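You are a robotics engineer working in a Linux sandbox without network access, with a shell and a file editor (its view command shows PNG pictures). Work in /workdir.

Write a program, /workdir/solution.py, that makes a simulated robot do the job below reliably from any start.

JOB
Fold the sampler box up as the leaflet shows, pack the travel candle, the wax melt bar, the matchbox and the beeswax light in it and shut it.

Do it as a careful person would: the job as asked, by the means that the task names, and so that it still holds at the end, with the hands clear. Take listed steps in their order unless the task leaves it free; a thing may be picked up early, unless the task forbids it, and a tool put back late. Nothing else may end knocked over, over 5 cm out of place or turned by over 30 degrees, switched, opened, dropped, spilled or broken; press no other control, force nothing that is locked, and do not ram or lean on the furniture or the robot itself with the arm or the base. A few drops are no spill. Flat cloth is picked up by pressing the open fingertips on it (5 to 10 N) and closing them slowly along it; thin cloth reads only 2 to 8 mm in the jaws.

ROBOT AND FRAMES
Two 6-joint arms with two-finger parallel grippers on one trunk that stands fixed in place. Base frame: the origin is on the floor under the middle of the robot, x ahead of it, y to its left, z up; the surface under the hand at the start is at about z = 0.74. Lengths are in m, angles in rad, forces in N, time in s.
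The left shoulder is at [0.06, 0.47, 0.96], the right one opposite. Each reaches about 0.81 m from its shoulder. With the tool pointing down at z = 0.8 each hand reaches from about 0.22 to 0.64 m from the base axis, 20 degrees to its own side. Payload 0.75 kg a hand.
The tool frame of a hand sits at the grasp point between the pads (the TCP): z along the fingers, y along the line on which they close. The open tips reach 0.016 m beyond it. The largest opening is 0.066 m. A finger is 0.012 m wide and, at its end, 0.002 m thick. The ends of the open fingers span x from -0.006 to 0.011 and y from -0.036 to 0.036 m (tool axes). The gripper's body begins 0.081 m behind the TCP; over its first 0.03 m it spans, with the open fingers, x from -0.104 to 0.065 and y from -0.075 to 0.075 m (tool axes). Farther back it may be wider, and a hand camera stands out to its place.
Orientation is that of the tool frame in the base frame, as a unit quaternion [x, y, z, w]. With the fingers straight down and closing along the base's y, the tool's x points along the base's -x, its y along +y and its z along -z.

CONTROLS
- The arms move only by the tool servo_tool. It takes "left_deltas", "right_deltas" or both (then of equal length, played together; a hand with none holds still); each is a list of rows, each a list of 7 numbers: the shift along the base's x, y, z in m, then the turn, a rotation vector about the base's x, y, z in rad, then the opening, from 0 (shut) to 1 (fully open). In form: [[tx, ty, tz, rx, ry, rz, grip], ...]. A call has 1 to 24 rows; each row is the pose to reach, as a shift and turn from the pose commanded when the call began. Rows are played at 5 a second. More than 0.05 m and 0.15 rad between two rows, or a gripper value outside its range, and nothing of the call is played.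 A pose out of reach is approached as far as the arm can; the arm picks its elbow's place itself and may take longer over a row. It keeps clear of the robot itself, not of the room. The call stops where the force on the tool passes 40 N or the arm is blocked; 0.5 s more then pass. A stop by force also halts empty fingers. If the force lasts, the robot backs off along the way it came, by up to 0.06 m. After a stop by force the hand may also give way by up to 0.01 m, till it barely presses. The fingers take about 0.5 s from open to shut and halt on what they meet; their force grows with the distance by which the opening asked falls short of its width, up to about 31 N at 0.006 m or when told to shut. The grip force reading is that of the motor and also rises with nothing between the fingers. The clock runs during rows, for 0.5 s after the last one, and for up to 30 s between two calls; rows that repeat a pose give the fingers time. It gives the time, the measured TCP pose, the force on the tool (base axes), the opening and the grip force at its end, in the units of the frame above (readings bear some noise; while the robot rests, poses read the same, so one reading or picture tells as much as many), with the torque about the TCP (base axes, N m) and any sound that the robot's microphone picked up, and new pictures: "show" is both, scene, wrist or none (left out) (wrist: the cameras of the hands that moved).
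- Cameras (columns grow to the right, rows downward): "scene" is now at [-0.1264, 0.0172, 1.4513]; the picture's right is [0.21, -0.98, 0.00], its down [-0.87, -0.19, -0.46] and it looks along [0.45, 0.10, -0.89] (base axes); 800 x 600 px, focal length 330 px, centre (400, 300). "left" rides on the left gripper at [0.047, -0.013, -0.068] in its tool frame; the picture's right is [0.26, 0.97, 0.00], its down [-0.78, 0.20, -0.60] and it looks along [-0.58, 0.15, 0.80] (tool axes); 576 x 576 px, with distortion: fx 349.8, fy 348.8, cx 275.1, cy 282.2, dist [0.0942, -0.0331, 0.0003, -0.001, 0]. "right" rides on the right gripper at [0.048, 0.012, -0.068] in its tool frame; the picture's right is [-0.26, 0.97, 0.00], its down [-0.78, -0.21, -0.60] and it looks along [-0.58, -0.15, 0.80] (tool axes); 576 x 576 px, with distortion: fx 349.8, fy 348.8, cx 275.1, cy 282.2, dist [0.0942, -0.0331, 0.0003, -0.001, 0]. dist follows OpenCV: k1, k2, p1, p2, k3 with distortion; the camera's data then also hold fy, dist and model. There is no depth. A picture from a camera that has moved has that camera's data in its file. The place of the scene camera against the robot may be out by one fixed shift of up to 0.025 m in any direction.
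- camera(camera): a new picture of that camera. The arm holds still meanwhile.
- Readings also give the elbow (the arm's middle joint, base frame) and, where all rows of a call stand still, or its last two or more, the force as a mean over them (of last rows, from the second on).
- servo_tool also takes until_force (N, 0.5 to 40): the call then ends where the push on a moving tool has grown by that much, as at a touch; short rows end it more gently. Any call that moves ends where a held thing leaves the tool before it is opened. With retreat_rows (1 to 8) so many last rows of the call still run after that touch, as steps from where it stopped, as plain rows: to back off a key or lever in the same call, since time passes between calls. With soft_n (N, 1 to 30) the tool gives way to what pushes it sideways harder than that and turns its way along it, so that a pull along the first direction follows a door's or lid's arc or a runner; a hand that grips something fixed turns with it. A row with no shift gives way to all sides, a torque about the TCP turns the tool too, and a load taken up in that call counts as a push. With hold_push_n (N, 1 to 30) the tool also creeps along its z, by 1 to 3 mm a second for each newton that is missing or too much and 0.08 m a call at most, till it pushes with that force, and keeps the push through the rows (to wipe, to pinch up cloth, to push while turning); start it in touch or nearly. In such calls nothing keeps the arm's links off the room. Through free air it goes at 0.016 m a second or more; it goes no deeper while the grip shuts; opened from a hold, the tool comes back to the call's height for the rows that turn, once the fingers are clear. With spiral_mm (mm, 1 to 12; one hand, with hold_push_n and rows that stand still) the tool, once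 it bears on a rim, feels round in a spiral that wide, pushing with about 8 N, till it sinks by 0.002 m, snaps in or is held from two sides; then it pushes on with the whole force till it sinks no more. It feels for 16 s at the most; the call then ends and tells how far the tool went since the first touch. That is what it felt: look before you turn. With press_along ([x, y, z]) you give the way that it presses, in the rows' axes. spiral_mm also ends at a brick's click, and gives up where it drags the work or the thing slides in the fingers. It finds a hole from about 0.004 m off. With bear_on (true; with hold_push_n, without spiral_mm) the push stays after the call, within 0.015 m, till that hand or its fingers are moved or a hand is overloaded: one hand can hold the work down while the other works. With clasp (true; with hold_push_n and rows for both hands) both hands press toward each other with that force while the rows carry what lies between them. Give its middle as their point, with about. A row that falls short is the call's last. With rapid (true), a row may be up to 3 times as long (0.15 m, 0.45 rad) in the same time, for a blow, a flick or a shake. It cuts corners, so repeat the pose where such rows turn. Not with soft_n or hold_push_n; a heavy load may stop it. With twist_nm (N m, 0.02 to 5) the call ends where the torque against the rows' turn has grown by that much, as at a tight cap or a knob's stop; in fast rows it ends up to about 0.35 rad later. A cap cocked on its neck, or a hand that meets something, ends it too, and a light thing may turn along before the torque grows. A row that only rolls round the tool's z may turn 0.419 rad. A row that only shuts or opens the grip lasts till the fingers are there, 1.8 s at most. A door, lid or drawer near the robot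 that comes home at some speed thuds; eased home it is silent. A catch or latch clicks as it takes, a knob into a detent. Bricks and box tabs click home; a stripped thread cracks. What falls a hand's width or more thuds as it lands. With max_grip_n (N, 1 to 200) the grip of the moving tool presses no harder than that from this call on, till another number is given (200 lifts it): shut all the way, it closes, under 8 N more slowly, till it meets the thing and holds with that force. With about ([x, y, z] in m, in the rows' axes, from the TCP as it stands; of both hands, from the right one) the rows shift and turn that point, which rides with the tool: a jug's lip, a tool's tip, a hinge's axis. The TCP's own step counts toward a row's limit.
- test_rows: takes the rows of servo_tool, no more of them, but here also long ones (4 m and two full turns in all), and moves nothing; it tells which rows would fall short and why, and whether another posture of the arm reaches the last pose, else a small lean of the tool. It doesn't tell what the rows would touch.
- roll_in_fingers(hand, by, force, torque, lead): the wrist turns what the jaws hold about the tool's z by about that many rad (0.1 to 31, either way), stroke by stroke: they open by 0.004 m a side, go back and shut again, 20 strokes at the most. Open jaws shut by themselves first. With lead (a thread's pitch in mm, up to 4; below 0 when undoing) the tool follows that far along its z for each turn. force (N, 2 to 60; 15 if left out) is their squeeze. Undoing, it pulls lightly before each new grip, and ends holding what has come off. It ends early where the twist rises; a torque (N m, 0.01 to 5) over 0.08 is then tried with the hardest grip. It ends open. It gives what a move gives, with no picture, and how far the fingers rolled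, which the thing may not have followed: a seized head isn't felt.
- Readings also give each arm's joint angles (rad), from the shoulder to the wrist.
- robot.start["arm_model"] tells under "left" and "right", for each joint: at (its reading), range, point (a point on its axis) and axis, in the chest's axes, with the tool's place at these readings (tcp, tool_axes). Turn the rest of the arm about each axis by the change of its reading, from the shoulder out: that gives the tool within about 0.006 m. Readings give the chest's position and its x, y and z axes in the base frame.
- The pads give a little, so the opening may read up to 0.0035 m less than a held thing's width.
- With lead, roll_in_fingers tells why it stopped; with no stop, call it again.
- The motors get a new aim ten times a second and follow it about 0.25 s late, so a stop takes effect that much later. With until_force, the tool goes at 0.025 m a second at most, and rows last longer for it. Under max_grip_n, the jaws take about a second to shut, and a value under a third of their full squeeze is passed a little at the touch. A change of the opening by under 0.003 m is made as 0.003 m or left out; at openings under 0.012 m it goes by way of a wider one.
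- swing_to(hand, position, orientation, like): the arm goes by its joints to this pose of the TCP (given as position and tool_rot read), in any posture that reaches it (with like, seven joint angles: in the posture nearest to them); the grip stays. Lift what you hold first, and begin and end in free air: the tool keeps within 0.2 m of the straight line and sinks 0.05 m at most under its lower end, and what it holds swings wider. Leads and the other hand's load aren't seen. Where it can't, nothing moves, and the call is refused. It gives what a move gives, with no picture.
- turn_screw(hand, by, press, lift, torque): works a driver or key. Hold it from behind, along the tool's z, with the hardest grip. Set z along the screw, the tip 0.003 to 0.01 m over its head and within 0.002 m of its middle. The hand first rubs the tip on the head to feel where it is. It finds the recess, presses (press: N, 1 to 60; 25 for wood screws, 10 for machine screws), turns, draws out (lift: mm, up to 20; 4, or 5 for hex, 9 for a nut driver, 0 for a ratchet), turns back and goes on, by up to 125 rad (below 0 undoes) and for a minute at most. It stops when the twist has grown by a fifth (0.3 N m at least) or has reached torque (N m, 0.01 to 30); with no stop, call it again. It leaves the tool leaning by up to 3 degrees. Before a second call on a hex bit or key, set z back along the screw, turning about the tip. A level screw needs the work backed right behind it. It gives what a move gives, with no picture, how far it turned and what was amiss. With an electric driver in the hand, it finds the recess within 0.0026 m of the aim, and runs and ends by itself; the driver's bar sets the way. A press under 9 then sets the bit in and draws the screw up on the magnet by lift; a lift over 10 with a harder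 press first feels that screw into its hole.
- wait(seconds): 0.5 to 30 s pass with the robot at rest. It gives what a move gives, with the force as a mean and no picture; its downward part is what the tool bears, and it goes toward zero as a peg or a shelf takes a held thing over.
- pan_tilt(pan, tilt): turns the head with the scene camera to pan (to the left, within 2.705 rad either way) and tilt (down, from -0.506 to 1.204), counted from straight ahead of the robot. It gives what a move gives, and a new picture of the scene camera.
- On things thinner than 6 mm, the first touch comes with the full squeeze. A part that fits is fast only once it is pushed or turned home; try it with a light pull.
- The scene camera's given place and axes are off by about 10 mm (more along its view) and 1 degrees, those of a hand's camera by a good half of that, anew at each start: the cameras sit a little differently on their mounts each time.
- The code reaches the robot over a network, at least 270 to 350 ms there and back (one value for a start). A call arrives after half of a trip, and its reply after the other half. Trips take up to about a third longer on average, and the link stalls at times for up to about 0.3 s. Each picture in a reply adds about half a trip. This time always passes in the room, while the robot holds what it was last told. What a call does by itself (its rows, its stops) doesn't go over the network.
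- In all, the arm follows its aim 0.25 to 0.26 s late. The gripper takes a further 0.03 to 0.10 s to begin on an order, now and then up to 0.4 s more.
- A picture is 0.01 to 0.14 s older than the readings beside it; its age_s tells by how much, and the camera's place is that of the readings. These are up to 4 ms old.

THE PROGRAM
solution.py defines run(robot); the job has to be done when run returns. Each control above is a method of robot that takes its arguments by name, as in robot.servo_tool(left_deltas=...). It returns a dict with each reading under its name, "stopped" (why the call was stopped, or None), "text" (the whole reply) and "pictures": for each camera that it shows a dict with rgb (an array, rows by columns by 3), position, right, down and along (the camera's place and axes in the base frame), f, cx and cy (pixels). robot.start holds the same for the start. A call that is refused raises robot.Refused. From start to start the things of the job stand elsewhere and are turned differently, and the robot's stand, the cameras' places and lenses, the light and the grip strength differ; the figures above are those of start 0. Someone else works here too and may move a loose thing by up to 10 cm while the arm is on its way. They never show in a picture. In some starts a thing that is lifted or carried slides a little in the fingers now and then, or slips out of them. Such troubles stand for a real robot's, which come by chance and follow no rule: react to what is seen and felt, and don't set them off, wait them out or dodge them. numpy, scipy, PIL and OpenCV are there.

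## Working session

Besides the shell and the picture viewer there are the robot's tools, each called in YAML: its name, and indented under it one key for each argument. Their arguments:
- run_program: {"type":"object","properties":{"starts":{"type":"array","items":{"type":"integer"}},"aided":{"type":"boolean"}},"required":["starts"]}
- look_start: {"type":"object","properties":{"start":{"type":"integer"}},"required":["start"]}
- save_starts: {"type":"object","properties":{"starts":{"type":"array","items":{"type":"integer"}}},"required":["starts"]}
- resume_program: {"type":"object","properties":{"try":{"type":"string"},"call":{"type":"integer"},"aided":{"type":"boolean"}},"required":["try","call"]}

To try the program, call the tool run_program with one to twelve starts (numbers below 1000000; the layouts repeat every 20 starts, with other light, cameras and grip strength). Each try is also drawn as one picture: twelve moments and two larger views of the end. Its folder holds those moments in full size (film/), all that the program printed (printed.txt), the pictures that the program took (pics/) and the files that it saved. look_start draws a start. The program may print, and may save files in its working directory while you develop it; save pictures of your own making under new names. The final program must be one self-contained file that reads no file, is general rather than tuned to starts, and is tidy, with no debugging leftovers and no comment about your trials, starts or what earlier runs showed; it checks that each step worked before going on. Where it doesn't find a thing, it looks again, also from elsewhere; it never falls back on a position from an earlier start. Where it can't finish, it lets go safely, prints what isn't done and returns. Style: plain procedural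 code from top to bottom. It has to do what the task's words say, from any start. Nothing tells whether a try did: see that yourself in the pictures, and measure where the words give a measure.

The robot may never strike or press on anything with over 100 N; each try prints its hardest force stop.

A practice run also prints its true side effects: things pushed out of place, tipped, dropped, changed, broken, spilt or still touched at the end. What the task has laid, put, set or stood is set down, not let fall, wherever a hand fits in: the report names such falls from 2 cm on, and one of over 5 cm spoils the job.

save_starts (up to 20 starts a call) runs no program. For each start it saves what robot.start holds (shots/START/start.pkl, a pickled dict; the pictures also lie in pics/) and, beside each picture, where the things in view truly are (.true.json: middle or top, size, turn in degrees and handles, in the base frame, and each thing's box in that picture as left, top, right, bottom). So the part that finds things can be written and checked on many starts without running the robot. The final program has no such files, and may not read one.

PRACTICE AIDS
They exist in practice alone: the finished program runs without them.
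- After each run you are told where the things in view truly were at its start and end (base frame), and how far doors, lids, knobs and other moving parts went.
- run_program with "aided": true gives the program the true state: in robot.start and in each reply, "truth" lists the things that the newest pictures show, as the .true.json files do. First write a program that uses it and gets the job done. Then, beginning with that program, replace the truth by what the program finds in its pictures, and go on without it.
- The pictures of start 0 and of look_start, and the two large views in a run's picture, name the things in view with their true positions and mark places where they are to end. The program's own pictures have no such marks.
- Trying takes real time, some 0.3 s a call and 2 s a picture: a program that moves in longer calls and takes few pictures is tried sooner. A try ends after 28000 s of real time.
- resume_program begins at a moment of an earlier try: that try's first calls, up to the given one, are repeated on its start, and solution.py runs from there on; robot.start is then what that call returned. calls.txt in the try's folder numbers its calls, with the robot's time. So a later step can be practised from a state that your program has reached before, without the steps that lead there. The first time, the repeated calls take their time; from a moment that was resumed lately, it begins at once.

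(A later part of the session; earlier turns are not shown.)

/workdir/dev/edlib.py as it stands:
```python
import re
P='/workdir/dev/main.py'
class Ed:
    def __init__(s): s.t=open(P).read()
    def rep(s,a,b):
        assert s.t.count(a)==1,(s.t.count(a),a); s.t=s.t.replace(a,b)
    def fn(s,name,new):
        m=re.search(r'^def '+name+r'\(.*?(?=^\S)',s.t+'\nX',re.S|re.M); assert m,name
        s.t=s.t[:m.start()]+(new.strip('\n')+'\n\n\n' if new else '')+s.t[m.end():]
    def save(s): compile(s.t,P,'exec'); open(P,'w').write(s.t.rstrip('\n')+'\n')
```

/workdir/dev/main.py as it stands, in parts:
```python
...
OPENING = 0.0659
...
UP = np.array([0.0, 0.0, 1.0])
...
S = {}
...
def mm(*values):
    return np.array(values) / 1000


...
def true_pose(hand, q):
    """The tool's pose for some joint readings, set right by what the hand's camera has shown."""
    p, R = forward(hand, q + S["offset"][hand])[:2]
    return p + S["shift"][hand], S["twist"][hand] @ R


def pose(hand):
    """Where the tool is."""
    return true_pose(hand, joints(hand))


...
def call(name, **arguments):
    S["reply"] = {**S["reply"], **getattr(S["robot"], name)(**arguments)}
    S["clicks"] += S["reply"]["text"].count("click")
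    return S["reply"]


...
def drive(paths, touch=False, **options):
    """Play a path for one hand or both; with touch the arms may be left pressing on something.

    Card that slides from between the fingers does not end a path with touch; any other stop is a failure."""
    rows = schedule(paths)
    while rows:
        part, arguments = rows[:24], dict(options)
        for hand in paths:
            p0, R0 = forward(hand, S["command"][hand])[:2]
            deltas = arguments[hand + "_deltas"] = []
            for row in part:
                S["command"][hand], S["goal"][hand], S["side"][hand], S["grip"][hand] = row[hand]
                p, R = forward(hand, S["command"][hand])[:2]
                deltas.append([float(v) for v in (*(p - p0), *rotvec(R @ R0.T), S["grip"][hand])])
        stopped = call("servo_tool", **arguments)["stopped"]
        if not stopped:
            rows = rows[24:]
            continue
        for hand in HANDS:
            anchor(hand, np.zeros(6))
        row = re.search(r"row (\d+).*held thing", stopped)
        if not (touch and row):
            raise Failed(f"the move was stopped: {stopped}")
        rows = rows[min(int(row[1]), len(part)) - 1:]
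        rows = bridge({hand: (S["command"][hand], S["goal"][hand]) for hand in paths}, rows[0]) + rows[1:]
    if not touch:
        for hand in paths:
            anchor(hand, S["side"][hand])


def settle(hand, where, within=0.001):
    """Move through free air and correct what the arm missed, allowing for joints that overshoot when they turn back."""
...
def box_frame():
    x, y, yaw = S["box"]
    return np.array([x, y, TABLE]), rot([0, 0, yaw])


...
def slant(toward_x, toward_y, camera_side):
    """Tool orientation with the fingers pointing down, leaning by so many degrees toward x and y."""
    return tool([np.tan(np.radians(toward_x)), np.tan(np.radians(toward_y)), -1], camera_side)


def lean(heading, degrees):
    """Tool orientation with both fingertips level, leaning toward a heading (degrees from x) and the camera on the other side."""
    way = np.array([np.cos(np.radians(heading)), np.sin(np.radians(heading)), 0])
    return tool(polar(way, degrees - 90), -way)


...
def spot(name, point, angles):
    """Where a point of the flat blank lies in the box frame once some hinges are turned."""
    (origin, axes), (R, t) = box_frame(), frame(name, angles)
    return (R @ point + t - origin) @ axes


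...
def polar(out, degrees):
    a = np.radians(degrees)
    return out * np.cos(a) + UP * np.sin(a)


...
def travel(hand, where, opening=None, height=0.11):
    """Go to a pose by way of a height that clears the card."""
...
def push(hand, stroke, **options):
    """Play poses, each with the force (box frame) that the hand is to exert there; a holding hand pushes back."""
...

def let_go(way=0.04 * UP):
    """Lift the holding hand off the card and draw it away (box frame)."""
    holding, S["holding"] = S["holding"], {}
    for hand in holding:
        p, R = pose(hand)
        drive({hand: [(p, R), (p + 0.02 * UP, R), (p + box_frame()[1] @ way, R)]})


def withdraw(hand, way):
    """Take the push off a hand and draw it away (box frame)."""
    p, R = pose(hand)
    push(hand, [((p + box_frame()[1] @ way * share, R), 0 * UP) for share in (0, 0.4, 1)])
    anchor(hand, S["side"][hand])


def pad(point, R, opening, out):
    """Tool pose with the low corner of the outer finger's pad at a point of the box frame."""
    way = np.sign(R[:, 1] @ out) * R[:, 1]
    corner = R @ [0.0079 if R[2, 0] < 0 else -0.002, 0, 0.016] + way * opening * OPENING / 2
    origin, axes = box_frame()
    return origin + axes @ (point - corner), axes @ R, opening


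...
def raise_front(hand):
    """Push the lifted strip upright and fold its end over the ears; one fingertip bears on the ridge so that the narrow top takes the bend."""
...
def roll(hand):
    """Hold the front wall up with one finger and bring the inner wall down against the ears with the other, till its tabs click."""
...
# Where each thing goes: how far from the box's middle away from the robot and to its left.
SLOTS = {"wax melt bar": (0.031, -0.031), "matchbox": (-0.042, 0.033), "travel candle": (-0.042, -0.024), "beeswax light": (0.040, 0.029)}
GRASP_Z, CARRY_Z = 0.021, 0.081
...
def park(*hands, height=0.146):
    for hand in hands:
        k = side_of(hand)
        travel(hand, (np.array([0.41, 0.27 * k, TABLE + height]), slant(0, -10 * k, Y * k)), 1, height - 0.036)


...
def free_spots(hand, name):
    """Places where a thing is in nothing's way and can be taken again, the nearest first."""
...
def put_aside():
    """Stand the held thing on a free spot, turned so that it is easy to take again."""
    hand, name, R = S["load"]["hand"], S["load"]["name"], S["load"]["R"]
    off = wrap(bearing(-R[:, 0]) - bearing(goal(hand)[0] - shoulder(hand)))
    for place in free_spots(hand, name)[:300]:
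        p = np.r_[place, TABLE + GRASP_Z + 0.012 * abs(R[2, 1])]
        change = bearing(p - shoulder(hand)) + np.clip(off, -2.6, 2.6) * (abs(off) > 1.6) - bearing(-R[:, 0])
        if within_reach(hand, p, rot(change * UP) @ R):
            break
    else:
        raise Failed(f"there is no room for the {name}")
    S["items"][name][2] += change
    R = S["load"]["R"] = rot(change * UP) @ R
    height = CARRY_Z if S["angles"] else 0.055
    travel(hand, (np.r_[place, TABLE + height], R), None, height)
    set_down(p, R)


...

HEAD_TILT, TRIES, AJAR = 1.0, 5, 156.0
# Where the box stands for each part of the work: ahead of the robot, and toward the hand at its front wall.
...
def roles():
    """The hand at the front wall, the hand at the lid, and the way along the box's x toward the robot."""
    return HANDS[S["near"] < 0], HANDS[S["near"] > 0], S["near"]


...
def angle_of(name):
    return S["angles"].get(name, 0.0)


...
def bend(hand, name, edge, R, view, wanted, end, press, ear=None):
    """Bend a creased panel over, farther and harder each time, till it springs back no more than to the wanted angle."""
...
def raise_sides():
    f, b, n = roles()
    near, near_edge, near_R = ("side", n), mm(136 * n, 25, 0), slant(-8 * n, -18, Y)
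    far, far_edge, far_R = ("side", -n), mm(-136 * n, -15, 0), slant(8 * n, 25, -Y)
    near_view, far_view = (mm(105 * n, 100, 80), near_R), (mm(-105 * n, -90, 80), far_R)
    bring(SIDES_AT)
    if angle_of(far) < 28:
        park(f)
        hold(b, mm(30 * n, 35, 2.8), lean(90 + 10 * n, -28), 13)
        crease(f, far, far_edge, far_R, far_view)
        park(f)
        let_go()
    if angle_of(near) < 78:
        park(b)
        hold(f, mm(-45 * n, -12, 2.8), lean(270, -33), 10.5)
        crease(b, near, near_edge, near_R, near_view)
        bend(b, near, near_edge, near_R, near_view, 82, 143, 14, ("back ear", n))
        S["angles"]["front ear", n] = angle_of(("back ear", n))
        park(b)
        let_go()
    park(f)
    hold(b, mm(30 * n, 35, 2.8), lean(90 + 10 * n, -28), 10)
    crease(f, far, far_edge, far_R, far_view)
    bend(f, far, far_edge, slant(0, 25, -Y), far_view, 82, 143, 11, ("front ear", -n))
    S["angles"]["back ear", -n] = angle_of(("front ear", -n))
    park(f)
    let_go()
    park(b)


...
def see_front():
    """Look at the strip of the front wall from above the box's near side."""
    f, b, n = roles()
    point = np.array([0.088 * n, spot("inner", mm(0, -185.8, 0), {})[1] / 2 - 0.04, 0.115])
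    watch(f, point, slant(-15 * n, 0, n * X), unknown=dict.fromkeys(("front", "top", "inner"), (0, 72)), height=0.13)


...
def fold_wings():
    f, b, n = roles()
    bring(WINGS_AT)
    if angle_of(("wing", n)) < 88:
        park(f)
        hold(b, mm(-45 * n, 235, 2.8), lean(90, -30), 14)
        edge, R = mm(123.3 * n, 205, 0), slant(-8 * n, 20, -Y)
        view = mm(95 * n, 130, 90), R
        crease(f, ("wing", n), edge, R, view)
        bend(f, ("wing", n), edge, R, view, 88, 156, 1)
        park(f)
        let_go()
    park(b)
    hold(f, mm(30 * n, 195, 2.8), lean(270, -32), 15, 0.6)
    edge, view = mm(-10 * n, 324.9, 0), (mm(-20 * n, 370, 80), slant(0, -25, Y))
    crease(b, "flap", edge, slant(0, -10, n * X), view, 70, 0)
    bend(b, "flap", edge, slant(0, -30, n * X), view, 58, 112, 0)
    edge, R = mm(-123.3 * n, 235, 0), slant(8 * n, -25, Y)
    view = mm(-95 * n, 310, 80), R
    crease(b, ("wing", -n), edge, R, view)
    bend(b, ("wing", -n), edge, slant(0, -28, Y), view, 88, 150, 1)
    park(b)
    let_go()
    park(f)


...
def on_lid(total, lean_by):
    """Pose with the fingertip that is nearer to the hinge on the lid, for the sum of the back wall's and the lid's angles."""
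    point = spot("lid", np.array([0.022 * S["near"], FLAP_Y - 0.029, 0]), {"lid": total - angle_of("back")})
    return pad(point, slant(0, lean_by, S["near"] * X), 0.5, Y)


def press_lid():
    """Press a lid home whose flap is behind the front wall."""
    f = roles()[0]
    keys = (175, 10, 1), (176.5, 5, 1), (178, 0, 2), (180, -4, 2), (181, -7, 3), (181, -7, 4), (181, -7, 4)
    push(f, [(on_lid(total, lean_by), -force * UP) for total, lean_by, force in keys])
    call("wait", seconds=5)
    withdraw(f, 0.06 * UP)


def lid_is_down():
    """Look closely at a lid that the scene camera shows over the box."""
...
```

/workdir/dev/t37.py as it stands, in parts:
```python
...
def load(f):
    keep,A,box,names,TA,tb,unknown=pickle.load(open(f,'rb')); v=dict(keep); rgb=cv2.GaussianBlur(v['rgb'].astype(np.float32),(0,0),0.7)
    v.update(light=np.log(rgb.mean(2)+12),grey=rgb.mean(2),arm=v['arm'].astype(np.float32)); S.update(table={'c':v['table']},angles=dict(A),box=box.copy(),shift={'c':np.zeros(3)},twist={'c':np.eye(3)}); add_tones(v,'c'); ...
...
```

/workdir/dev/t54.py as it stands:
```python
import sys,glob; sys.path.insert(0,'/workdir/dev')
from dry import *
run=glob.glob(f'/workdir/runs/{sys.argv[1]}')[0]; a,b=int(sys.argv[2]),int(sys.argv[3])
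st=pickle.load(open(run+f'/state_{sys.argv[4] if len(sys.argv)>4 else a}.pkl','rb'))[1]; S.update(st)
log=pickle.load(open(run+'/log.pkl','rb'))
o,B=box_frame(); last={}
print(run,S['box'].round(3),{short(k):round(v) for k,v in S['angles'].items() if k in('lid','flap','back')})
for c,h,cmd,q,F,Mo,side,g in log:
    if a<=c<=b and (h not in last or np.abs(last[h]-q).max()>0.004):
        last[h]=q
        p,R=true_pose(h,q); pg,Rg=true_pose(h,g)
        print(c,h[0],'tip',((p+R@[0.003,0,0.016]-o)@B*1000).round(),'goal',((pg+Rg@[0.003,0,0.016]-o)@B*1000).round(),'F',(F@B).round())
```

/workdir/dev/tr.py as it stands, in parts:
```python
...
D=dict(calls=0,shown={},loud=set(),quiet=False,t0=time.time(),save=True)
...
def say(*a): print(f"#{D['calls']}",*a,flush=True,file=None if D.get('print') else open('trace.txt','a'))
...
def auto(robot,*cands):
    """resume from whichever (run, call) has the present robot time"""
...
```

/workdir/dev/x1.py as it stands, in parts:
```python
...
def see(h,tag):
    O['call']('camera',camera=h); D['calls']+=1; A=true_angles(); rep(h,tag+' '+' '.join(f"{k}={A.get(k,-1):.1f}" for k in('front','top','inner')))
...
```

```bash
cd /workdir; cat >> dev/x1.py <<'E'
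def rf2(hand,wide=0.2,force=13,end=140,parts=1):
    front, bent = angle_of("front"), angle_of("top") + angle_of("inner")
    def behind(front, bent, reach=0.03, gap=0.002, opening=0.0):
        top, past = min(0.84 * bent, 88), front + bent > 180
        point = spot("inner", np.array([0, -0.1376 - reach + past * opening * OPENING, -gap]), {"front": front, "top": top, "inner": bent - top})
        R = slant(0, np.interp(front + bent, (90, 130, 160, 180), (50, 40, 20, 0)), S["near"] * X)
        return pad(np.r_[point[:2], max(point[2], 0.012)], R, opening, -Y if past else Y)
    travel(hand, behind(front, bent, 0.055, 0.032)[:2], 0)
    settle(hand, behind(front, bent, 0.04, 0.026)[:2], 0.002)
    stroke = [(behind(front, bent, 0.03, 0.018), 0 * UP)]
    for share in np.linspace(0, 1, 8):
        angles = front + share * (86 - front), bent + min(8, 40 * share)
        where = behind(*angles, 0.03, max(0.002, 0.01 - 0.03 * share), np.interp(share, (0.4, 0.7), (0, wide)))
        stroke.append((where, polar(-Y, sum(angles) + 90)))
    for angle in np.linspace(bent + 8, end, 19)[1:]:
        where = behind(np.interp(angle, (60, 100), (86, 89)), angle, 0.03, np.interp(angle, (30, 70), (0.002, 0)), wide)
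        stroke.append((where, 0.5 * Y - np.interp(angle, (30, 55, 85, 125), (1, 3, 8, force)) * UP))
    if parts==1: push(hand, stroke)
    else:
        push(hand,stroke[:-6]); see(hand,'a'); push(hand,stroke[-6:-3]); see(hand,'b'); push(hand,stroke[-3:])
    call('wait',seconds=2); see(hand,'c')
    withdraw(hand,mm(0,-20,60)); S["angles"].update(front=52.0, top=48.0, inner=22.0)
def trial2(robot,**k):
    r,c,f,b,n=auto(robot,('122_start20',314),('118_start35',261)); D.update(print=True)
    rf2(f,**k)
    M.see_front()
    D['loud']={'go'}; D['camera']=f
    roll(f); park(b); M.see_front(); say('clicks',S['clicks'])
E
cat > solution.py <<'E'
import sys; sys.path.insert(0,'/workdir/dev')
from x1 import *
@guarded
def run(robot): trial2(robot,parts=3)
E
```

```text
(no output)
```

resume_program:
  try: "122_start20"
  call: 314
  aided: true

```text
start 20: the program ran to its end; ended at 722 s after 17 calls; force stops 1, the hardest at 40 N; side effects: sampler is still touched; sampler inner is still touched; picture: runs/126_start20/film.png
truly, at the start (base frame, m): sampler box middle [0.471, 0.061, 0.741], turned -177.0 degrees; travel candle middle [0.411, -0.321, 0.75], turned 121.0 degrees; sampler box inside top [0.471, 0.06, 0.743], turned -177.0 degrees; wax melt bar middle [0.516, -0.34, 0.749], turned 89.0 degrees; matchbox middle [0.609, -0.269, 0.748], turned -123.0 degrees; beeswax light middle [0.419, 0.372, 0.749], turned -26.0 degrees; sampler box right lid wing middle [0.382, -0.154, 0.741], turned to 0.0 degrees (shut 90.0, open 0.0); sampler box lid flap middle [0.487, -0.242, 0.741], turned to 0.0 degrees (shut 90.0, open 0.0); sampler box right side middle [0.36, 0.055, 0.741], turned to 0.0 degrees (shut 90.0, open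 0.0); sampler box lid middle [0.482, -0.146, 0.741], turned to 0.0 degrees (shut 90.0, open 0.0); sampler box right front ear middle [0.354, 0.163, 0.741], turned to -0.0 degrees (shut 90.0, open 0.0); sampler box right back ear middle [0.366, -0.05, 0.741], turned to 0.0 degrees (shut 90.0, open 0.0); sampler box front wall middle [0.465, 0.168, 0.741], turned to -0.0 degrees (shut 90.0, open 0.0); sampler box wall top middle [0.463, 0.195, 0.741], turned to -0.0 degrees (shut 90.0, open 0.0); sampler box back wall middle [0.476, -0.045, 0.741], turned to -0.0 degrees (shut 90.0, open 0.0); sampler box inner wall middle [0.461, 0.223, 0.741], turned to 0.0 degrees (shut 90.0, open 0.0)
truly, at the end (base frame, m): sampler box middle [0.411, -0.043, 0.741], turned 180.0 degrees; travel candle middle [0.409, -0.412, 0.75], turned 100.0 degrees; sampler box inside top [0.411, -0.045, 0.743], turned 180.0 degrees; wax melt bar middle [0.544, -0.371, 0.749], turned 10.0 degrees; beeswax light middle [0.419, 0.372, 0.749], turned -26.0 degrees; sampler box inner wall middle [0.411, 0.029, 0.812], turned to 13.9 degrees (shut 90.0, open 0.0); sampler box wall top middle [0.411, 0.048, 0.792], turned to 45.0 degrees (shut 90.0, open 0.0); sampler box front wall middle [0.411, 0.044, 0.766], turned to 76.4 degrees (shut 90.0, open 0.0); sampler box right front ear middle [0.351, 0.037, 0.769], turned to 87.4 degrees (shut 90.0, open 0.0); sampler box back wall middle [0.41, -0.149, 0.741], turned to 0.0 degrees (shut 90.0, open 0.0); sampler box left front ear middle [0.471, 0.036, 0.769], turned to 87.6 degrees (shut 90.0, open 0.0); sampler box right back ear middle [0.348, -0.126, 0.769], turned to 80.1 degrees (shut 90.0, open 0.0); sampler box right side middle [0.321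, -0.043, 0.766], turned to 84.1 degrees (shut 90.0, open 0.0); sampler box left side middle [0.5, -0.043, 0.766], turned to 83.4 degrees (shut 90.0, open 0.0); sampler box lid middle [0.41, -0.25, 0.742], turned to -0.0 degrees (shut 90.0, open 0.0); sampler box right lid wing middle [0.309, -0.253, 0.742], turned to 0.2 degrees (shut 90.0, open 0.0)
truly, parts that move: sampler box right lid wing turns from 90 (shut) to 0 (open) degrees: 0 at the start, 0 to 0.2 on the way, 0.2 at the end; sampler box lid flap turns from 90 (shut) to 0 (open) degrees: 0 at the start, 0 to 0 on the way, 0 at the end; sampler box right side turns from 90 (shut) to 0 (open) degrees: 0 at the start, 0 to 86.8 on the way, 84.1 at the end; sampler box lid turns from 90 (shut) to 0 (open) degrees: 0 at the start, -0.3 to 0 on the way, -0 at the end; sampler box right front ear turns from 90 (shut) to 0 (open) degrees: -0 at the start, -0 to 98.8 on the way, 87.4 at the end; sampler box right back ear turns from 90 (shut) to 0 (open) degrees: 0 at the start, 0 to 80.3 on the way, 80.1 at the end; sampler box front wall turns from 90 (shut) to 0 (open) degrees: -0 at the start, -0 to 91.3 on the way, 76.4 at the end; sampler box wall top turns from 90 (shut) to 0 (open) degrees: -0 at the start, -0 to 71.3 on the way, 45 at the end
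#317 F l 33 (-14 20 21) rf2:52
#318 a front=91.3 top=60.6 inner=29.0 l tip=(3 -57 56) miss=(-7 0 23) F=(14 -20 21) w=15 T:front=91 top=61 inner=29 side+=84 fear+=99 bear+=80 side-=84 box=(407 -26 0 180)
#320 b front=91.1 top=63.9 inner=28.8 l tip=(3 -57 55) miss=(-9 3 33) F=(4 -5 28) w=14 T:top=64
#323 c front=90.9 top=71.3 inner=25.7 l tip=(3 -57 54) miss=(-9 7 37) F=(-2 1 17) w=14 T:top=71 inner=26 side+=87 side-=87
#324 F r 30 (-5 -4 30) withdraw:996 (-0.3 -6.5 -0.5) (-1 1 1 -1 -1 1)
#326 look l 0.92 r=(0 -0 -0) d=(-0 -1 -2) front=50/52 top=28/39 inner=30/13 T:fear+=84 side-=84 fear-=87 
#331 STOP stopped in row 3 (right hand): the force on the tool passed its limit 
ERR Failed('the move was stopped: stopped in row 3 (right hand): the force on the tool passed its limit at 40 N (the readings are from after the stop); the commanded pose is now the measured one') ['run:4', 'trial2:60', 'roll:1157', 'go:1152', 'push:68', 'push:959']
#331 saved z
```

```bash
cd /workdir; python - <<'E'
s=open('dev/x1.py').read()
s=s.replace("def rf2(hand,wide=0.2,force=13,end=140,parts=1):","def rf2(hand,wide=0.2,force=13,end=140,parts=1,wall=84,hy=-1.5):")
s=s.replace("behind(np.interp(angle, (60, 100), (86, 89)), angle","behind(np.interp(angle, (40, 80), (86, wall)), angle")
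s=s.replace("stroke.append((where, 0.5 * Y - np.interp(angle, (30, 55, 85, 125)","stroke.append((where, np.interp(angle,(55,95),(0.5,hy)) * Y - np.interp(angle, (30, 55, 85, 125)")
s=s.replace("    M.see_front()\n    D['loud']={'go'}; D['camera']=f\n    roll(f); park(b); M.see_front(); say('clicks',S['clicks'])\n","    M.see_front()\n    D['loud']={'go'}; D['camera']=f; S['holding'][b]=(S['holding'][b][0],10)\n    roll(f); park(b); M.see_front(); say('clicks',S['clicks'])\n")
open('dev/x1.py','w').write(s)
E
```

```text
(no output)
```

resume_program:
  try: "122_start20"
  call: 314
  aided: true

```text
start 20: the program ran to its end; ended at 760 s after 41 calls; force stops 0; side effects: none; picture: runs/127_start20/film.png
truly, at the start (base frame, m): sampler box middle [0.471, 0.061, 0.741], turned -177.0 degrees; travel candle middle [0.411, -0.321, 0.75], turned 121.0 degrees; sampler box inside top [0.471, 0.06, 0.743], turned -177.0 degrees; wax melt bar middle [0.516, -0.34, 0.749], turned 89.0 degrees; matchbox middle [0.609, -0.269, 0.748], turned -123.0 degrees; beeswax light middle [0.419, 0.372, 0.749], turned -26.0 degrees; sampler box right lid wing middle [0.382, -0.154, 0.741], turned to 0.0 degrees (shut 90.0, open 0.0); sampler box lid flap middle [0.487, -0.242, 0.741], turned to 0.0 degrees (shut 90.0, open 0.0); sampler box right side middle [0.36, 0.055, 0.741], turned to 0.0 degrees (shut 90.0, open 0.0); sampler box lid middle [0.482, -0.146, 0.741], turned to 0.0 degrees (shut 90.0, open 0.0); sampler box right front ear middle [0.354, 0.163, 0.741], turned to -0.0 degrees (shut 90.0, open 0.0); sampler box right back ear middle [0.366, -0.05, 0.741], turned to 0.0 degrees (shut 90.0, open 0.0); sampler box front wall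 middle [0.465, 0.168, 0.741], turned to -0.0 degrees (shut 90.0, open 0.0); sampler box wall top middle [0.463, 0.195, 0.741], turned to -0.0 degrees (shut 90.0, open 0.0); sampler box back wall middle [0.476, -0.045, 0.741], turned to -0.0 degrees (shut 90.0, open 0.0); sampler box inner wall middle [0.461, 0.223, 0.741], turned to 0.0 degrees (shut 90.0, open 0.0)
truly, at the end (base frame, m): sampler box middle [0.408, -0.019, 0.742], turned 180.0 degrees; travel candle middle [0.409, -0.412, 0.75], turned 100.0 degrees; sampler box inside top [0.408, -0.021, 0.743], turned 180.0 degrees; wax melt bar middle [0.544, -0.371, 0.749], turned 10.0 degrees; matchbox middle [0.609, -0.269, 0.748], turned -123.0 degrees; beeswax light middle [0.419, 0.372, 0.749], turned -26.0 degrees; sampler box right front ear middle [0.351, 0.059, 0.767], turned to 89.6 degrees (shut 90.0, open 0.0); sampler box wall top middle [0.409, 0.059, 0.791], turned to 81.1 degrees (shut 90.0, open 0.0); sampler box right side middle [0.321, -0.019, 0.766], turned to 88.8 degrees (shut 90.0, open 0.0); sampler box inner wall middle [0.409, 0.055, 0.767], turned to 97.9 degrees (shut 90.0, open 0.0); sampler box front wall middle [0.409, 0.063, 0.766], turned to 89.5 degrees (shut 90.0, open 0.0); sampler box lid middle [0.407, -0.227, 0.741], turned to 0.0 degrees (shut 90.0, open 0.0); sampler box lid flap middle [0.406, -0.323, 0.742], turned to 0.2 degrees (shut 90.0, open 0.0); sampler box left front ear middle [0.467, 0.059, 0.767], turned to 89.6 degrees (shut 90.0, open 0.0); sampler box right lid wing middle [0.306, -0.229, 0.742], turned to 0.1 degrees (shut 90.0, open 0.0); sampler box left lid wing middle [0.508, -0.23, 0.742], turned to 0.1 degrees (shut 90.0, open 0.0)
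truly, parts that move: sampler box right lid wing turns from 90 (shut) to 0 (open) degrees: 0 at the start, 0 to 0.2 on the way, 0.1 at the end; sampler box lid flap turns from 90 (shut) to 0 (open) degrees: 0 at the start, 0 to 0.2 on the way, 0.2 at the end; sampler box right side turns from 90 (shut) to 0 (open) degrees: 0 at the start, 0 to 90.4 on the way, 88.8 at the end; sampler box lid turns from 90 (shut) to 0 (open) degrees: 0 at the start, -0.6 to 0 on the way, 0 at the end; sampler box right front ear turns from 90 (shut) to 0 (open) degrees: -0 at the start, -0 to 99.5 on the way, 89.6 at the end; sampler box right back ear turns from 90 (shut) to 0 (open) degrees: 0 at the start, 0 to 80.3 on the way, 79.6 at the end; sampler box front wall turns from 90 (shut) to 0 (open) degrees: -0 at the start, -0 to 91.1 on the way, 89.5 at the end; sampler box wall top turns from 90 (shut) to 0 (open) degrees: -0 at the start, -0 to 98.4 on the way, 81.1 at the end
#319 a front=86.3 top=95.3 inner=8.8 l tip=(0 -63 51) miss=(-5 5 17) F=(6 -7 13) w=13 T:front=86 top=95 inner=9 side+=90 fear+=90 bear+=80 side-=90 box=(407 -26 0 180)
#321 b front=87.8 top=98.4 inner=19.6 l tip=(-0 -62 48) miss=(-7 9 25) F=(-4 7 25) w=13 T:top=98 inner=20
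#324 c front=87.7 top=97.9 inner=22.8 l tip=(-0 -62 48) miss=(-7 12 31) F=(-6 12 13) w=12 T:inner=23
#327 look l 0.93 r=(0 -0 -0) d=(1 -1 -1) front=49/49 top=53/57 inner=15/10 T:side+=86 fear+=84 side-=84 fear-=87 
#334 go l tip=(5 -60 50) miss=(-5 -4 3) F=(6 -10 4) w=44 T:front=91 top=64 inner=19 fear+=100 bear-=87
#336 go l tip=(5 -61 45) miss=(-4 -1 8) F=(2 -5 7) w=39 T:top=77 inner=22 side+=88 side-=88
#338 go l tip=(6 -64 34) miss=(-2 2 7) F=(7 -9 5) w=35 T:top=98 side+=90 fear+=92 side-=90
#341 go l tip=(5 -72 17) miss=(-2 3 7) F=(-1 2 7) w=27 T:inner=57 fear+=90 box=(408 -23 0 180)
#343 go l tip=(4 -75 16) miss=(-2 3 6) F=(-8 11 -0) w=21 T:front=89 top=89 inner=73
#345 go l tip=(4 -82 16) miss=(-1 3 6) F=(-7 9 -1) w=9 T:top=74 inner=107 side+=88 side-=88
#347 go l tip=(4 -82 16) miss=(-4 6 18) F=(-4 5 8) w=8 T: box=(409 -22 3 180) tilt=2
#348 heard: click, click
#349 go l tip=(5 -84 4) miss=(-4 5 9) F=(-1 3 8) w=9 T:top=81 inner=99 box=(408 -19 2 180) tilt=1
#355 look l 0.90 r=(-0 0 -0) d=(-1 -5 0) front=89/90 top=88/81 inner=98/98[1]  
#355 clicks 2
#355 saved z
```

```bash
cd /workdir/dev; cat > e1.py <<'E'
from edlib import *
e=Ed()
e.fn('raise_front','''def raise_front(hand):
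    """Push the lifted strip up and fold its end over the ears, bearing on it next to the ridge so that the narrow top takes the bend.

    The wall is kept short of upright: pressed against the ears, it turns them in under the top."""
    front, bent, apart = angle_of("front"), angle_of("top") + angle_of("inner"), 0.2

    def behind(front, bent, reach=0.03, gap=0.002, opening=0.0):
        top, past_level = min(0.84 * bent, 88), front + bent > 180
        point = np.array([0, -0.1376 - reach + past_level * opening * OPENING, -gap])
        point = spot("inner", point, {"front": front, "top": top, "inner": bent - top})
        R = slant(0, np.interp(front + bent, (90, 130, 160, 180), (50, 40, 20, 0)), S["near"] * X)
        return pad(np.r_[point[:2], max(point[2], 0.012)], R, opening, -Y if past_level else Y)

    travel(hand, behind(front, bent, 0.055, 0.032)[:2], 0)
    settle(hand, behind(front, bent, 0.04, 0.026)[:2], 0.002)
    stroke = [(behind(front, bent, 0.03, 0.018), 0 * UP)]
    for share in np.linspace(0, 1, 8):
        angles = front + share * (86 - front), bent + min(8, 40 * share)
        where = behind(*angles, 0.03, max(0.002, 0.01 - 0.03 * share), np.interp(share, (0.4, 0.7), (0, apart)))
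        stroke.append((where, polar(-Y, sum(angles) + 90)))
    for angle in np.linspace(bent + 8, 122, 16)[1:]:
        where = behind(np.interp(angle, (40, 80), (86, 84)), angle, 0.03, np.interp(angle, (30, 70), (0.002, 0)), apart)
        stroke.append((where, np.interp(angle, (55, 95), (0.5, -1.5)) * Y - np.interp(angle, (30, 55, 85, 122), (1, 3, 8, 11)) * UP))
    push(hand, stroke)
    call("wait", seconds=1)
    withdraw(hand, mm(0, -20, 60))
    S["angles"].update(front=50.0, top=54.0, inner=10.0)
''')
e.save()
E
python e1.py; grep -h -B3 -A1 "STOP.*force" ../runs/122_*/trace.txt ../runs/118_*/trace.txt | cut -c1-170; echo; cat ../runs/122_*/trace.txt | grep " F [lr] " | awk '{print $4, $8}' | sort -k2,2 -k1,1n | awk '{a[$2]=a[$2]" "$1} END{for(k in a) print k, a[k]}' | cut -c1-200
```

```text
#109 look l 0.99 r=(0 -0 0) d=(-4 3 1) side-=8/8 T: box=(406 88 0 180) 
#119 look l 0.97 r=(0 -0 -0) d=(1 0 1) side-=36/37  
#133 look r 0.99 r=(-0 -0 0) d=(1 0 1) side+=0/0  
#140 STOP stopped in row 6 (left hand): the force on the tool passed its limit a
#140 raise sides: the move was stopped: stopped in row 6 (left hand): the force on the tool passed its limit at 40 N (the readings are from after the stop); the commanded
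#144 find_box 0.96 (422 86 183) T: box=(413 89 1 -176)
#172 look r 1.00 r=(-0 -0 0) d=(1 -0 1) side+=0/0 T: box=(403 90 0 -177) 
#179 STOP stopped in row 6 (left hand): the force on the tool passed its limit a
#179 raise sides: the move was stopped: stopped in row 6 (left hand): the force on the tool passed its limit at 40 N (the readings are from after the stop); the commanded
#183 find_box 0.95 (411 89 186) T: box=(402 92 1 -173)
#224 look r 0.99 r=(-0 -0 0) d=(1 -1 1) side+=0/0 T: box=(402 90 0 -178) 
#234 look r 0.98 r=(-0 -0 -2) d=(-8 3 0) side+=6/7 T: box=(405 91 0 -175) 
#241 STOP stopped in row 9 (left hand): the force on the tool passed its limit a
#241 raise sides: the move was stopped: stopped in row 9 (left hand): the force on the tool passed its limit at 40 N (the readings are from after the stop); the commanded
--
#98 look l 1.00 r=(0 -0 0) d=(-5 5 1) side-=5/5 T: box=(417 80 0 178) 
#108 look l 0.97 r=(0 0 -0) d=(1 -0 1) side-=37/37  
#121 look r 1.00 r=(-0 0 -0) d=(1 1 -0) side+=0/0  
#127 STOP stopped in row 6 (left hand): the force on the tool passed its limit a
#127 raise sides: the move was stopped: stopped in row 6 (left hand): the force on the tool passed its limit at 40 N (the readings are from after the stop); the commanded
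--
#109 look l 0.99 r=(0 -0 0) d=(-3 3 1) side-=8/8 T: box=(409 84 0 -180) 
#119 look l 0.95 r=(0 -0 -0) d=(1 -0 1) side-=36/37  
#133 look r 1.00 r=(-0 0 -0) d=(0 1 1) side+=0/0  
#140 STOP stopped in row 6 (left hand): the force on the tool passed its limit a
#140 raise sides: the move was stopped: stopped in row 6 (left hand): the force on the tool passed its limit at 40 N (the readings are from after the stop); the commanded
--
#98 look l 0.99 r=(0 0 0) d=(-4 5 1) side-=5/6 T: box=(411 80 0 179) 
#106 look l 0.93 r=(0 -0 -0) d=(1 -0 2) side-=34/35  
#120 look r 0.99 r=(-0 -0 0) d=(1 -1 2) side+=1/0  
#125 STOP stopped in row 9 (left hand): the force on the tool passed its limit a
#125 raise sides: the move was stopped: stopped in row 9 (left hand): the force on the tool passed its limit at 40 N (the readings are from after the stop); the commanded
--
#99 look r 0.99 r=(0 0 0) d=(1 -1 2) side+=12/12  
#108 look r 0.96 r=(-0 0 0) d=(2 0 1) side+=35/36  
#122 look l 0.99 r=(-0 0 0) d=(-1 2 -0) side-=0/0  
#128 STOP stopped in row 6 (right hand): the force on the tool passed its limit 
#128 raise sides: the move was stopped: stopped in row 6 (right hand): the force on the tool passed its limit at 40 N (the readings are from after the stop); the commande
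--
#96 look l 0.99 r=(0 -0 0) d=(-7 6 1) side-=8/8 T: box=(412 77 0 179) 
#103 look l 0.97 r=(0 -0 -0) d=(1 0 2) side-=37/37  
#117 look r 1.00 r=(-0 0 0) d=(1 -2 -1) side+=0/0  
#124 STOP stopped in row 9 (left hand): the force on the tool passed its limit a
#124 raise sides: the move was stopped: stopped in row 9 (left hand): the force on the tool passed its limit at 40 N (the readings are from after the stop); the commanded

pry:1029  33
```

```bash
cd /workdir/dev; python t54.py 122_start39 121 141 133 | cut -c1-150; echo; python t54.py 122_start48 110 136 121| cut -c1-150; cat > t65.py <<'E'
import sys,glob,re; sys.path.insert(0,'/workdir/dev')
from dry import *
for run in sorted(glob.glob(f'/workdir/runs/122_*')):
    tr=open(run+'/trace.txt').read()
    L=re.findall(r'#(\d+) look ([lr]) .* (side[+-])=(\d+)/(\d+)',tr)
    log=pickle.load(open(run+'/log.pkl','rb')); out=[]
    for (c,h,s,a,t),(c2,h2,s2,a2,t2) in zip(L,L[1:]):
        if s==s2 and int(t)<28:
            F=max([np.linalg.norm(x[4]) for x in log if int(c)<=x[0]<=min(int(c2),int(c)+9) and x[1][0]!=h] or [0])
            out.append(f'{h}:{t}>{t2}({F:.0f})')
    print(run[-2:],*out)
E
python t65.py
```

```text
/workdir/runs/122_start39 [0.413 0.083 3.124] {}
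121 l tip [   7. -185.  133.] goal [   7. -185.  133.] F [-4.  2. -1.]
121 r tip [29. 36. 44.] goal [28. 37. 46.] F [ 1.  2. -3.]
122 l tip [   8. -185.  133.] goal [   7. -185.  133.] F [-4.  2. -2.]
122 r tip [  3. 305. 126.] goal [  3. 303. 125.] F [-6. -4. -1.]
123 r tip [ -3. 354. 132.] goal [ -4. 353. 131.] F [-7. -4. -3.]
124 l tip [-39. -36. 102.] goal [-37. -37. 104.] F [ 5. -4.  1.]
125 l tip [-47. -12.  83.] goal [-47. -12.  86.] F [-1.  1.  2.]
125 r tip [ -1. 355. 132.] goal [ -3. 354. 132.] F [-3. -2. -2.]
127 l tip [-44. -10.  12.] goal [-46. -13.  10.] F [-1.  0.  2.]
128 l tip [-47. -14.  10.] goal [-46. -13.  10.] F [-2.  1.  2.]
129 l tip [-46. -13.   9.] goal [-46. -13.  10.] F [ 5. -4.  2.]
130 l tip [-47. -11.  12.] goal [-46. -13.  10.] F [-2.  1. -3.]
131 l tip [-48. -15.   7.] goal [-37. -24. -15.] F [-5.  8. 22.]
132 l tip [-48. -15.   7.] goal [-37. -24. -15.] F [-5.  7. 20.]
132 r tip [104. 104.  78.] goal [104. 100.  83.] F [1. 5. 1.]
134 r tip [114.  15.  30.] goal [111.  20.  26.] F [-1. -2.  2.]
135 r tip [107.  22.   8.] goal [111.  20.  10.] F [-0. -2.  2.]
136 r tip [108.  21.  11.] goal [111.  20.  10.] F [-2. -5. -2.]
137 r tip [112.  21.  10.] goal [111.  20.  10.] F [3. 9. 1.]
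139 l tip [-47. -16.   7.] goal [-19. -18. -21.] F [-14.   3.  23.]
139 r tip [102.  23.   8.] goal [66. 42. -2.] F [20.  4.  0.]
140 r tip [95. 27. 14.] goal [72. 25. 37.] F [-2. -5.  0.]
141 l tip [-47. -17.  67.] goal [-48. -17.  67.] F [ 1.  1. -3.]
141 r tip [95. 27. 13.] goal [95. 27. 14.] F [-3. -3. -0.]

/workdir/runs/122_start48 [0.413 0.082 3.128] {}
110 l tip [   4. -186.  133.] goal [   3. -186.  133.] F [-6.  2. -1.]
110 r tip [30. 38. 45.] goal [30. 37. 45.] F [ 0.  1. -3.]
111 r tip [  6. 302. 123.] goal [  5. 303. 124.] F [-7. -4. -2.]
112 r tip [ -2. 352. 129.] goal [ -1. 352. 130.] F [-6. -3. -3.]
113 l tip [-36. -38. 103.] goal [-37. -36. 103.] F [ 6. -5.  1.]
114 l tip [-44. -11.  85.] goal [-45. -11.  85.] F [-3.  1.  2.]
114 r tip [ -1. 354. 130.] goal [ -2. 352. 129.] F [-4. -2. -1.]
116 l tip [-49. -13.  10.] goal [-47. -12.  10.] F [ 5. -3.  3.]
117 l tip [-49. -11.  11.] goal [-47. -12.  10.] F [-5.  3. -5.]
118 l tip [-47. -12.  10.] goal [-47. -12.  10.] F [-7.  4. -3.]
119 l tip [-46. -11.   6.] goal [-37. -24. -16.] F [-6.  7. 19.]
120 l tip [-46. -11.   6.] goal [-37. -24. -16.] F [-4.  5. 18.]
120 r tip [104. 101.  81.] goal [104.  99.  82.] F [0. 2. 2.]
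122 r tip [111.  18.  27.] goal [111.  20.  26.] F [-1. -2.  1.]
123 r tip [109.  22.   9.] goal [111.  20.  10.] F [2. 1. 2.]
124 r tip [111.  21.   9.] goal [111.  20.  10.] F [-4. -7. -4.]
125 r tip [111.  20.  11.] goal [111.  20.  10.] F [ 0.  1. -3.]
126 r tip [109.  21.  11.] goal [111.  20.  10.] F [3. 5. 1.]
127 l tip [-46. -12.   7.] goal [-19. -18. -21.] F [ 2. -1. -0.]
127 r tip [100.  27.   1.] goal [66. 41. -1.] F [-1.  1.  1.]
128 l tip [-46. -13.  63.] goal [-46. -12.  67.] F [ 2. -1. -4.]
128 r tip [100.  27.   1.] goal [100.  27.   1.] F [-0. -2.  0.]
129 r tip [100.  31.  57.] goal [100.  27.  61.] F [ 0.  1. -4.]
130 l tip [  96. -356.  253.] goal [  91. -357.  254.] F [-4.  1.  0.]
130 r tip [ 81. 519. 253.] goal [ 79. 523. 254.] F [ 0.  0. -5.]
132 l tip [  -2. -122.   85.] goal [  -5. -120.   91.] F [ 6. -3. -1.]
132 r tip [ 80. 520. 255.] goal [ 81. 519. 253.] F [-1. -1. -3.]
134 r tip [ -8. 203.  95.] goal [ -7. 200.  94.] F [6. 4. 1.]
136 l tip [  -3. -121.   85.] goal [  -2. -122.   85.] F [ 3. -1.  1.]
136 r tip [ -9. 197.   8.] goal [ -8. 198.   6.] F [6. 5. 2.]
20 l:0>8(24) l:8>35(23) r:0>17(27) r:17>41(25)
29 l:0>7(26) l:7>37(26) r:0>40(24)
37 l:0>8(25) l:8>35(23) r:0>10(25) r:10>10(0) r:10>38(24)
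38 l:0>12(23) l:12>36(23) r:0>7(21) r:7>7(0) r:7>36(21)
39 l:0>8(25) l:8>37(23) r:0>0(27) r:0>0(25) r:0>7(24) r:7>17(24) r:17>35(21)
41 r:0>8(25) r:8>35(26) l:0>11(26) l:11>11(0) l:11>38(23)
43 l:0>11(25) l:11>38(26) r:0>16(24) r:16>42(24)
46 l:0>12(25) l:12>38(25) r:0>39(23)
48 l:0>5(24) l:5>37(21) r:0>0(20) r:0>39(24)
50 l:0>10(26) l:10>38(26) r:0>16(24) r:16>39(23)
53 l:0>13(25) l:13>38(25) r:0>38(23)
54 r:0>10(23) r:10>37(26) l:0>6(24) l:6>6(0) l:6>41(22)
```

```bash
cd /workdir/dev; cat > e1.py <<'E'
from edlib import *
e=Ed()
e.rep('''    Card that slides from between the fingers does not end a path with touch; any other stop is a failure."""''',
      '''    Card that slides from between the fingers does not end a path; any other stop is a failure."""''')
e.rep('if not (touch and row):','if S["load"] or not row:')
e.rep('''"matchbox": (-0.042, 0.033), "travel candle": (-0.042, -0.024), "beeswax light": (0.040, 0.029)}''',
      '''"matchbox": (-0.034, 0.033), "travel candle": (-0.042, -0.024), "beeswax light": (0.032, 0.029)}''')
e.rep('"wax melt bar": (0.031, -0.031)','"wax melt bar": (0.030, -0.031)')
e.rep('free_spots(hand, name)[:300]','free_spots(hand, name)[:1200]')
e.rep('HEAD_TILT, TRIES, AJAR = 1.0, 5, 156.0','HEAD_TILT, TRIES, AJAR = 1.0, 7, 156.0')
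e.rep('lean(270, -33), 10.5)','lean(270, -33), 9.5)')
e.rep('view, 88, 156, 1)','view, 88, 153, 1)')
e.rep('''def let_go(way=0.04 * UP):''','''def hold_with(force):
    """Set how hard the holding hand presses from the next stroke on."""
    S["holding"] = {hand: (held, force) for hand, (held, _) in S["holding"].items()}


def let_go(way=0.04 * UP):''')
e.rep('''        see_front()
        if angle_of("front") > 38 and''','''        see_front()
        hold_with(10 if angle_of("front") > 15 else 13)
        if angle_of("front") > 38 and''')
e.fn('press_lid','''def press_lid():
    """Press a lid home whose flap is behind the front wall; tells whether it went all the way down."""
    f = roles()[0]
    keys = (175, 10, 1), (176.5, 5, 1), (178, 0, 2), (180, -4, 2), (181, -7, 3), (181, -7, 4), (181, -7, 4)
    push(f, [(on_lid(total, lean_by), -force * UP) for total, lean_by, force in keys])
    call("wait", seconds=5)
    above = pose(f)[0][2] - on_lid(*keys[-1][:2])[0][2]
    withdraw(f, 0.06 * UP)
    return above < 0.006
''')
e.save()
E
python e1.py; cat > t63.py <<'E'
import sys,glob,re; sys.path.insert(0,'/workdir/dev')
from dry import *
for run in sorted(glob.glob(f'/workdir/runs/122_*')+glob.glob(f'/workdir/runs/118_*')):
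    tr=open(run+'/trace.txt').read()
    m=re.findall(r'#(\d+) look . [\d.]+ .*lid=(\d+)/(\d+)',tr)
    if not m or 'packed and shut' not in tr: continue
    k=int(m[-1][0])
    sts=sorted(int(re.search(r'state_(\d+)',f)[1]) for f in glob.glob(run+'/state_[0-9]*.pkl'))
    k0=max(s for s in sts if s<k)
    st=pickle.load(open(run+f'/state_{k0}.pkl','rb'))[1]; S.update(st)
    o,B=box_frame(); f=roles()[0]
    log=pickle.load(open(run+'/log.pkl','rb'))
    z=[round(1000*(true_pose(h,q)[0][2]-on_lid(181,-7)[0][2]),1) for c,h,cmd,q,F,Mo,side,g in log if k0<=c<=k0+3 and h==f]
    print(run[-11:],z,m[-1])
E
python t63.py
```

```text
118_start21 [np.float64(3.4), np.float64(-1.2)] ('657', '91', '95')
118_start24 [np.float64(4.7), np.float64(-1.2)] ('589', '93', '92')
118_start25 [np.float64(4.9), np.float64(-3.0)] ('623', '89', '92')
118_start27 [np.float64(5.7), np.float64(-2.2)] ('644', '90', '92')
118_start32 [np.float64(7.8), np.float64(1.5)] ('658', '91', '92')
118_start36 [np.float64(4.4), np.float64(-1.1)] ('613', '92', '92')
122_start29 [np.float64(5.4), np.float64(-2.0)] ('644', '92', '92')
122_start37 [np.float64(5.2), np.float64(-1.1)] ('622', '89', '93')
122_start38 [np.float64(6.9), np.float64(0.7)] ('618', '94', '94')
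122_start39 [np.float64(5.5), np.float64(-2.6)] ('794', '88', '92')
122_start41 [np.float64(4.1), np.float64(-2.0)] ('727', '93', '92')
122_start43 [np.float64(8.0), np.float64(12.9)] ('636', '86', '87')
122_start46 [np.float64(6.2), np.float64(2.0)] ('579', '93', '95')
122_start50 [np.float64(6.1), np.float64(-1.2)] ('692', '87', '92')
122_start53 [np.float64(5.0), np.float64(-1.4)] ('584', '88', '92')
122_start54 [np.float64(5.3), np.float64(-0.3)] ('599', '91', '93')
```

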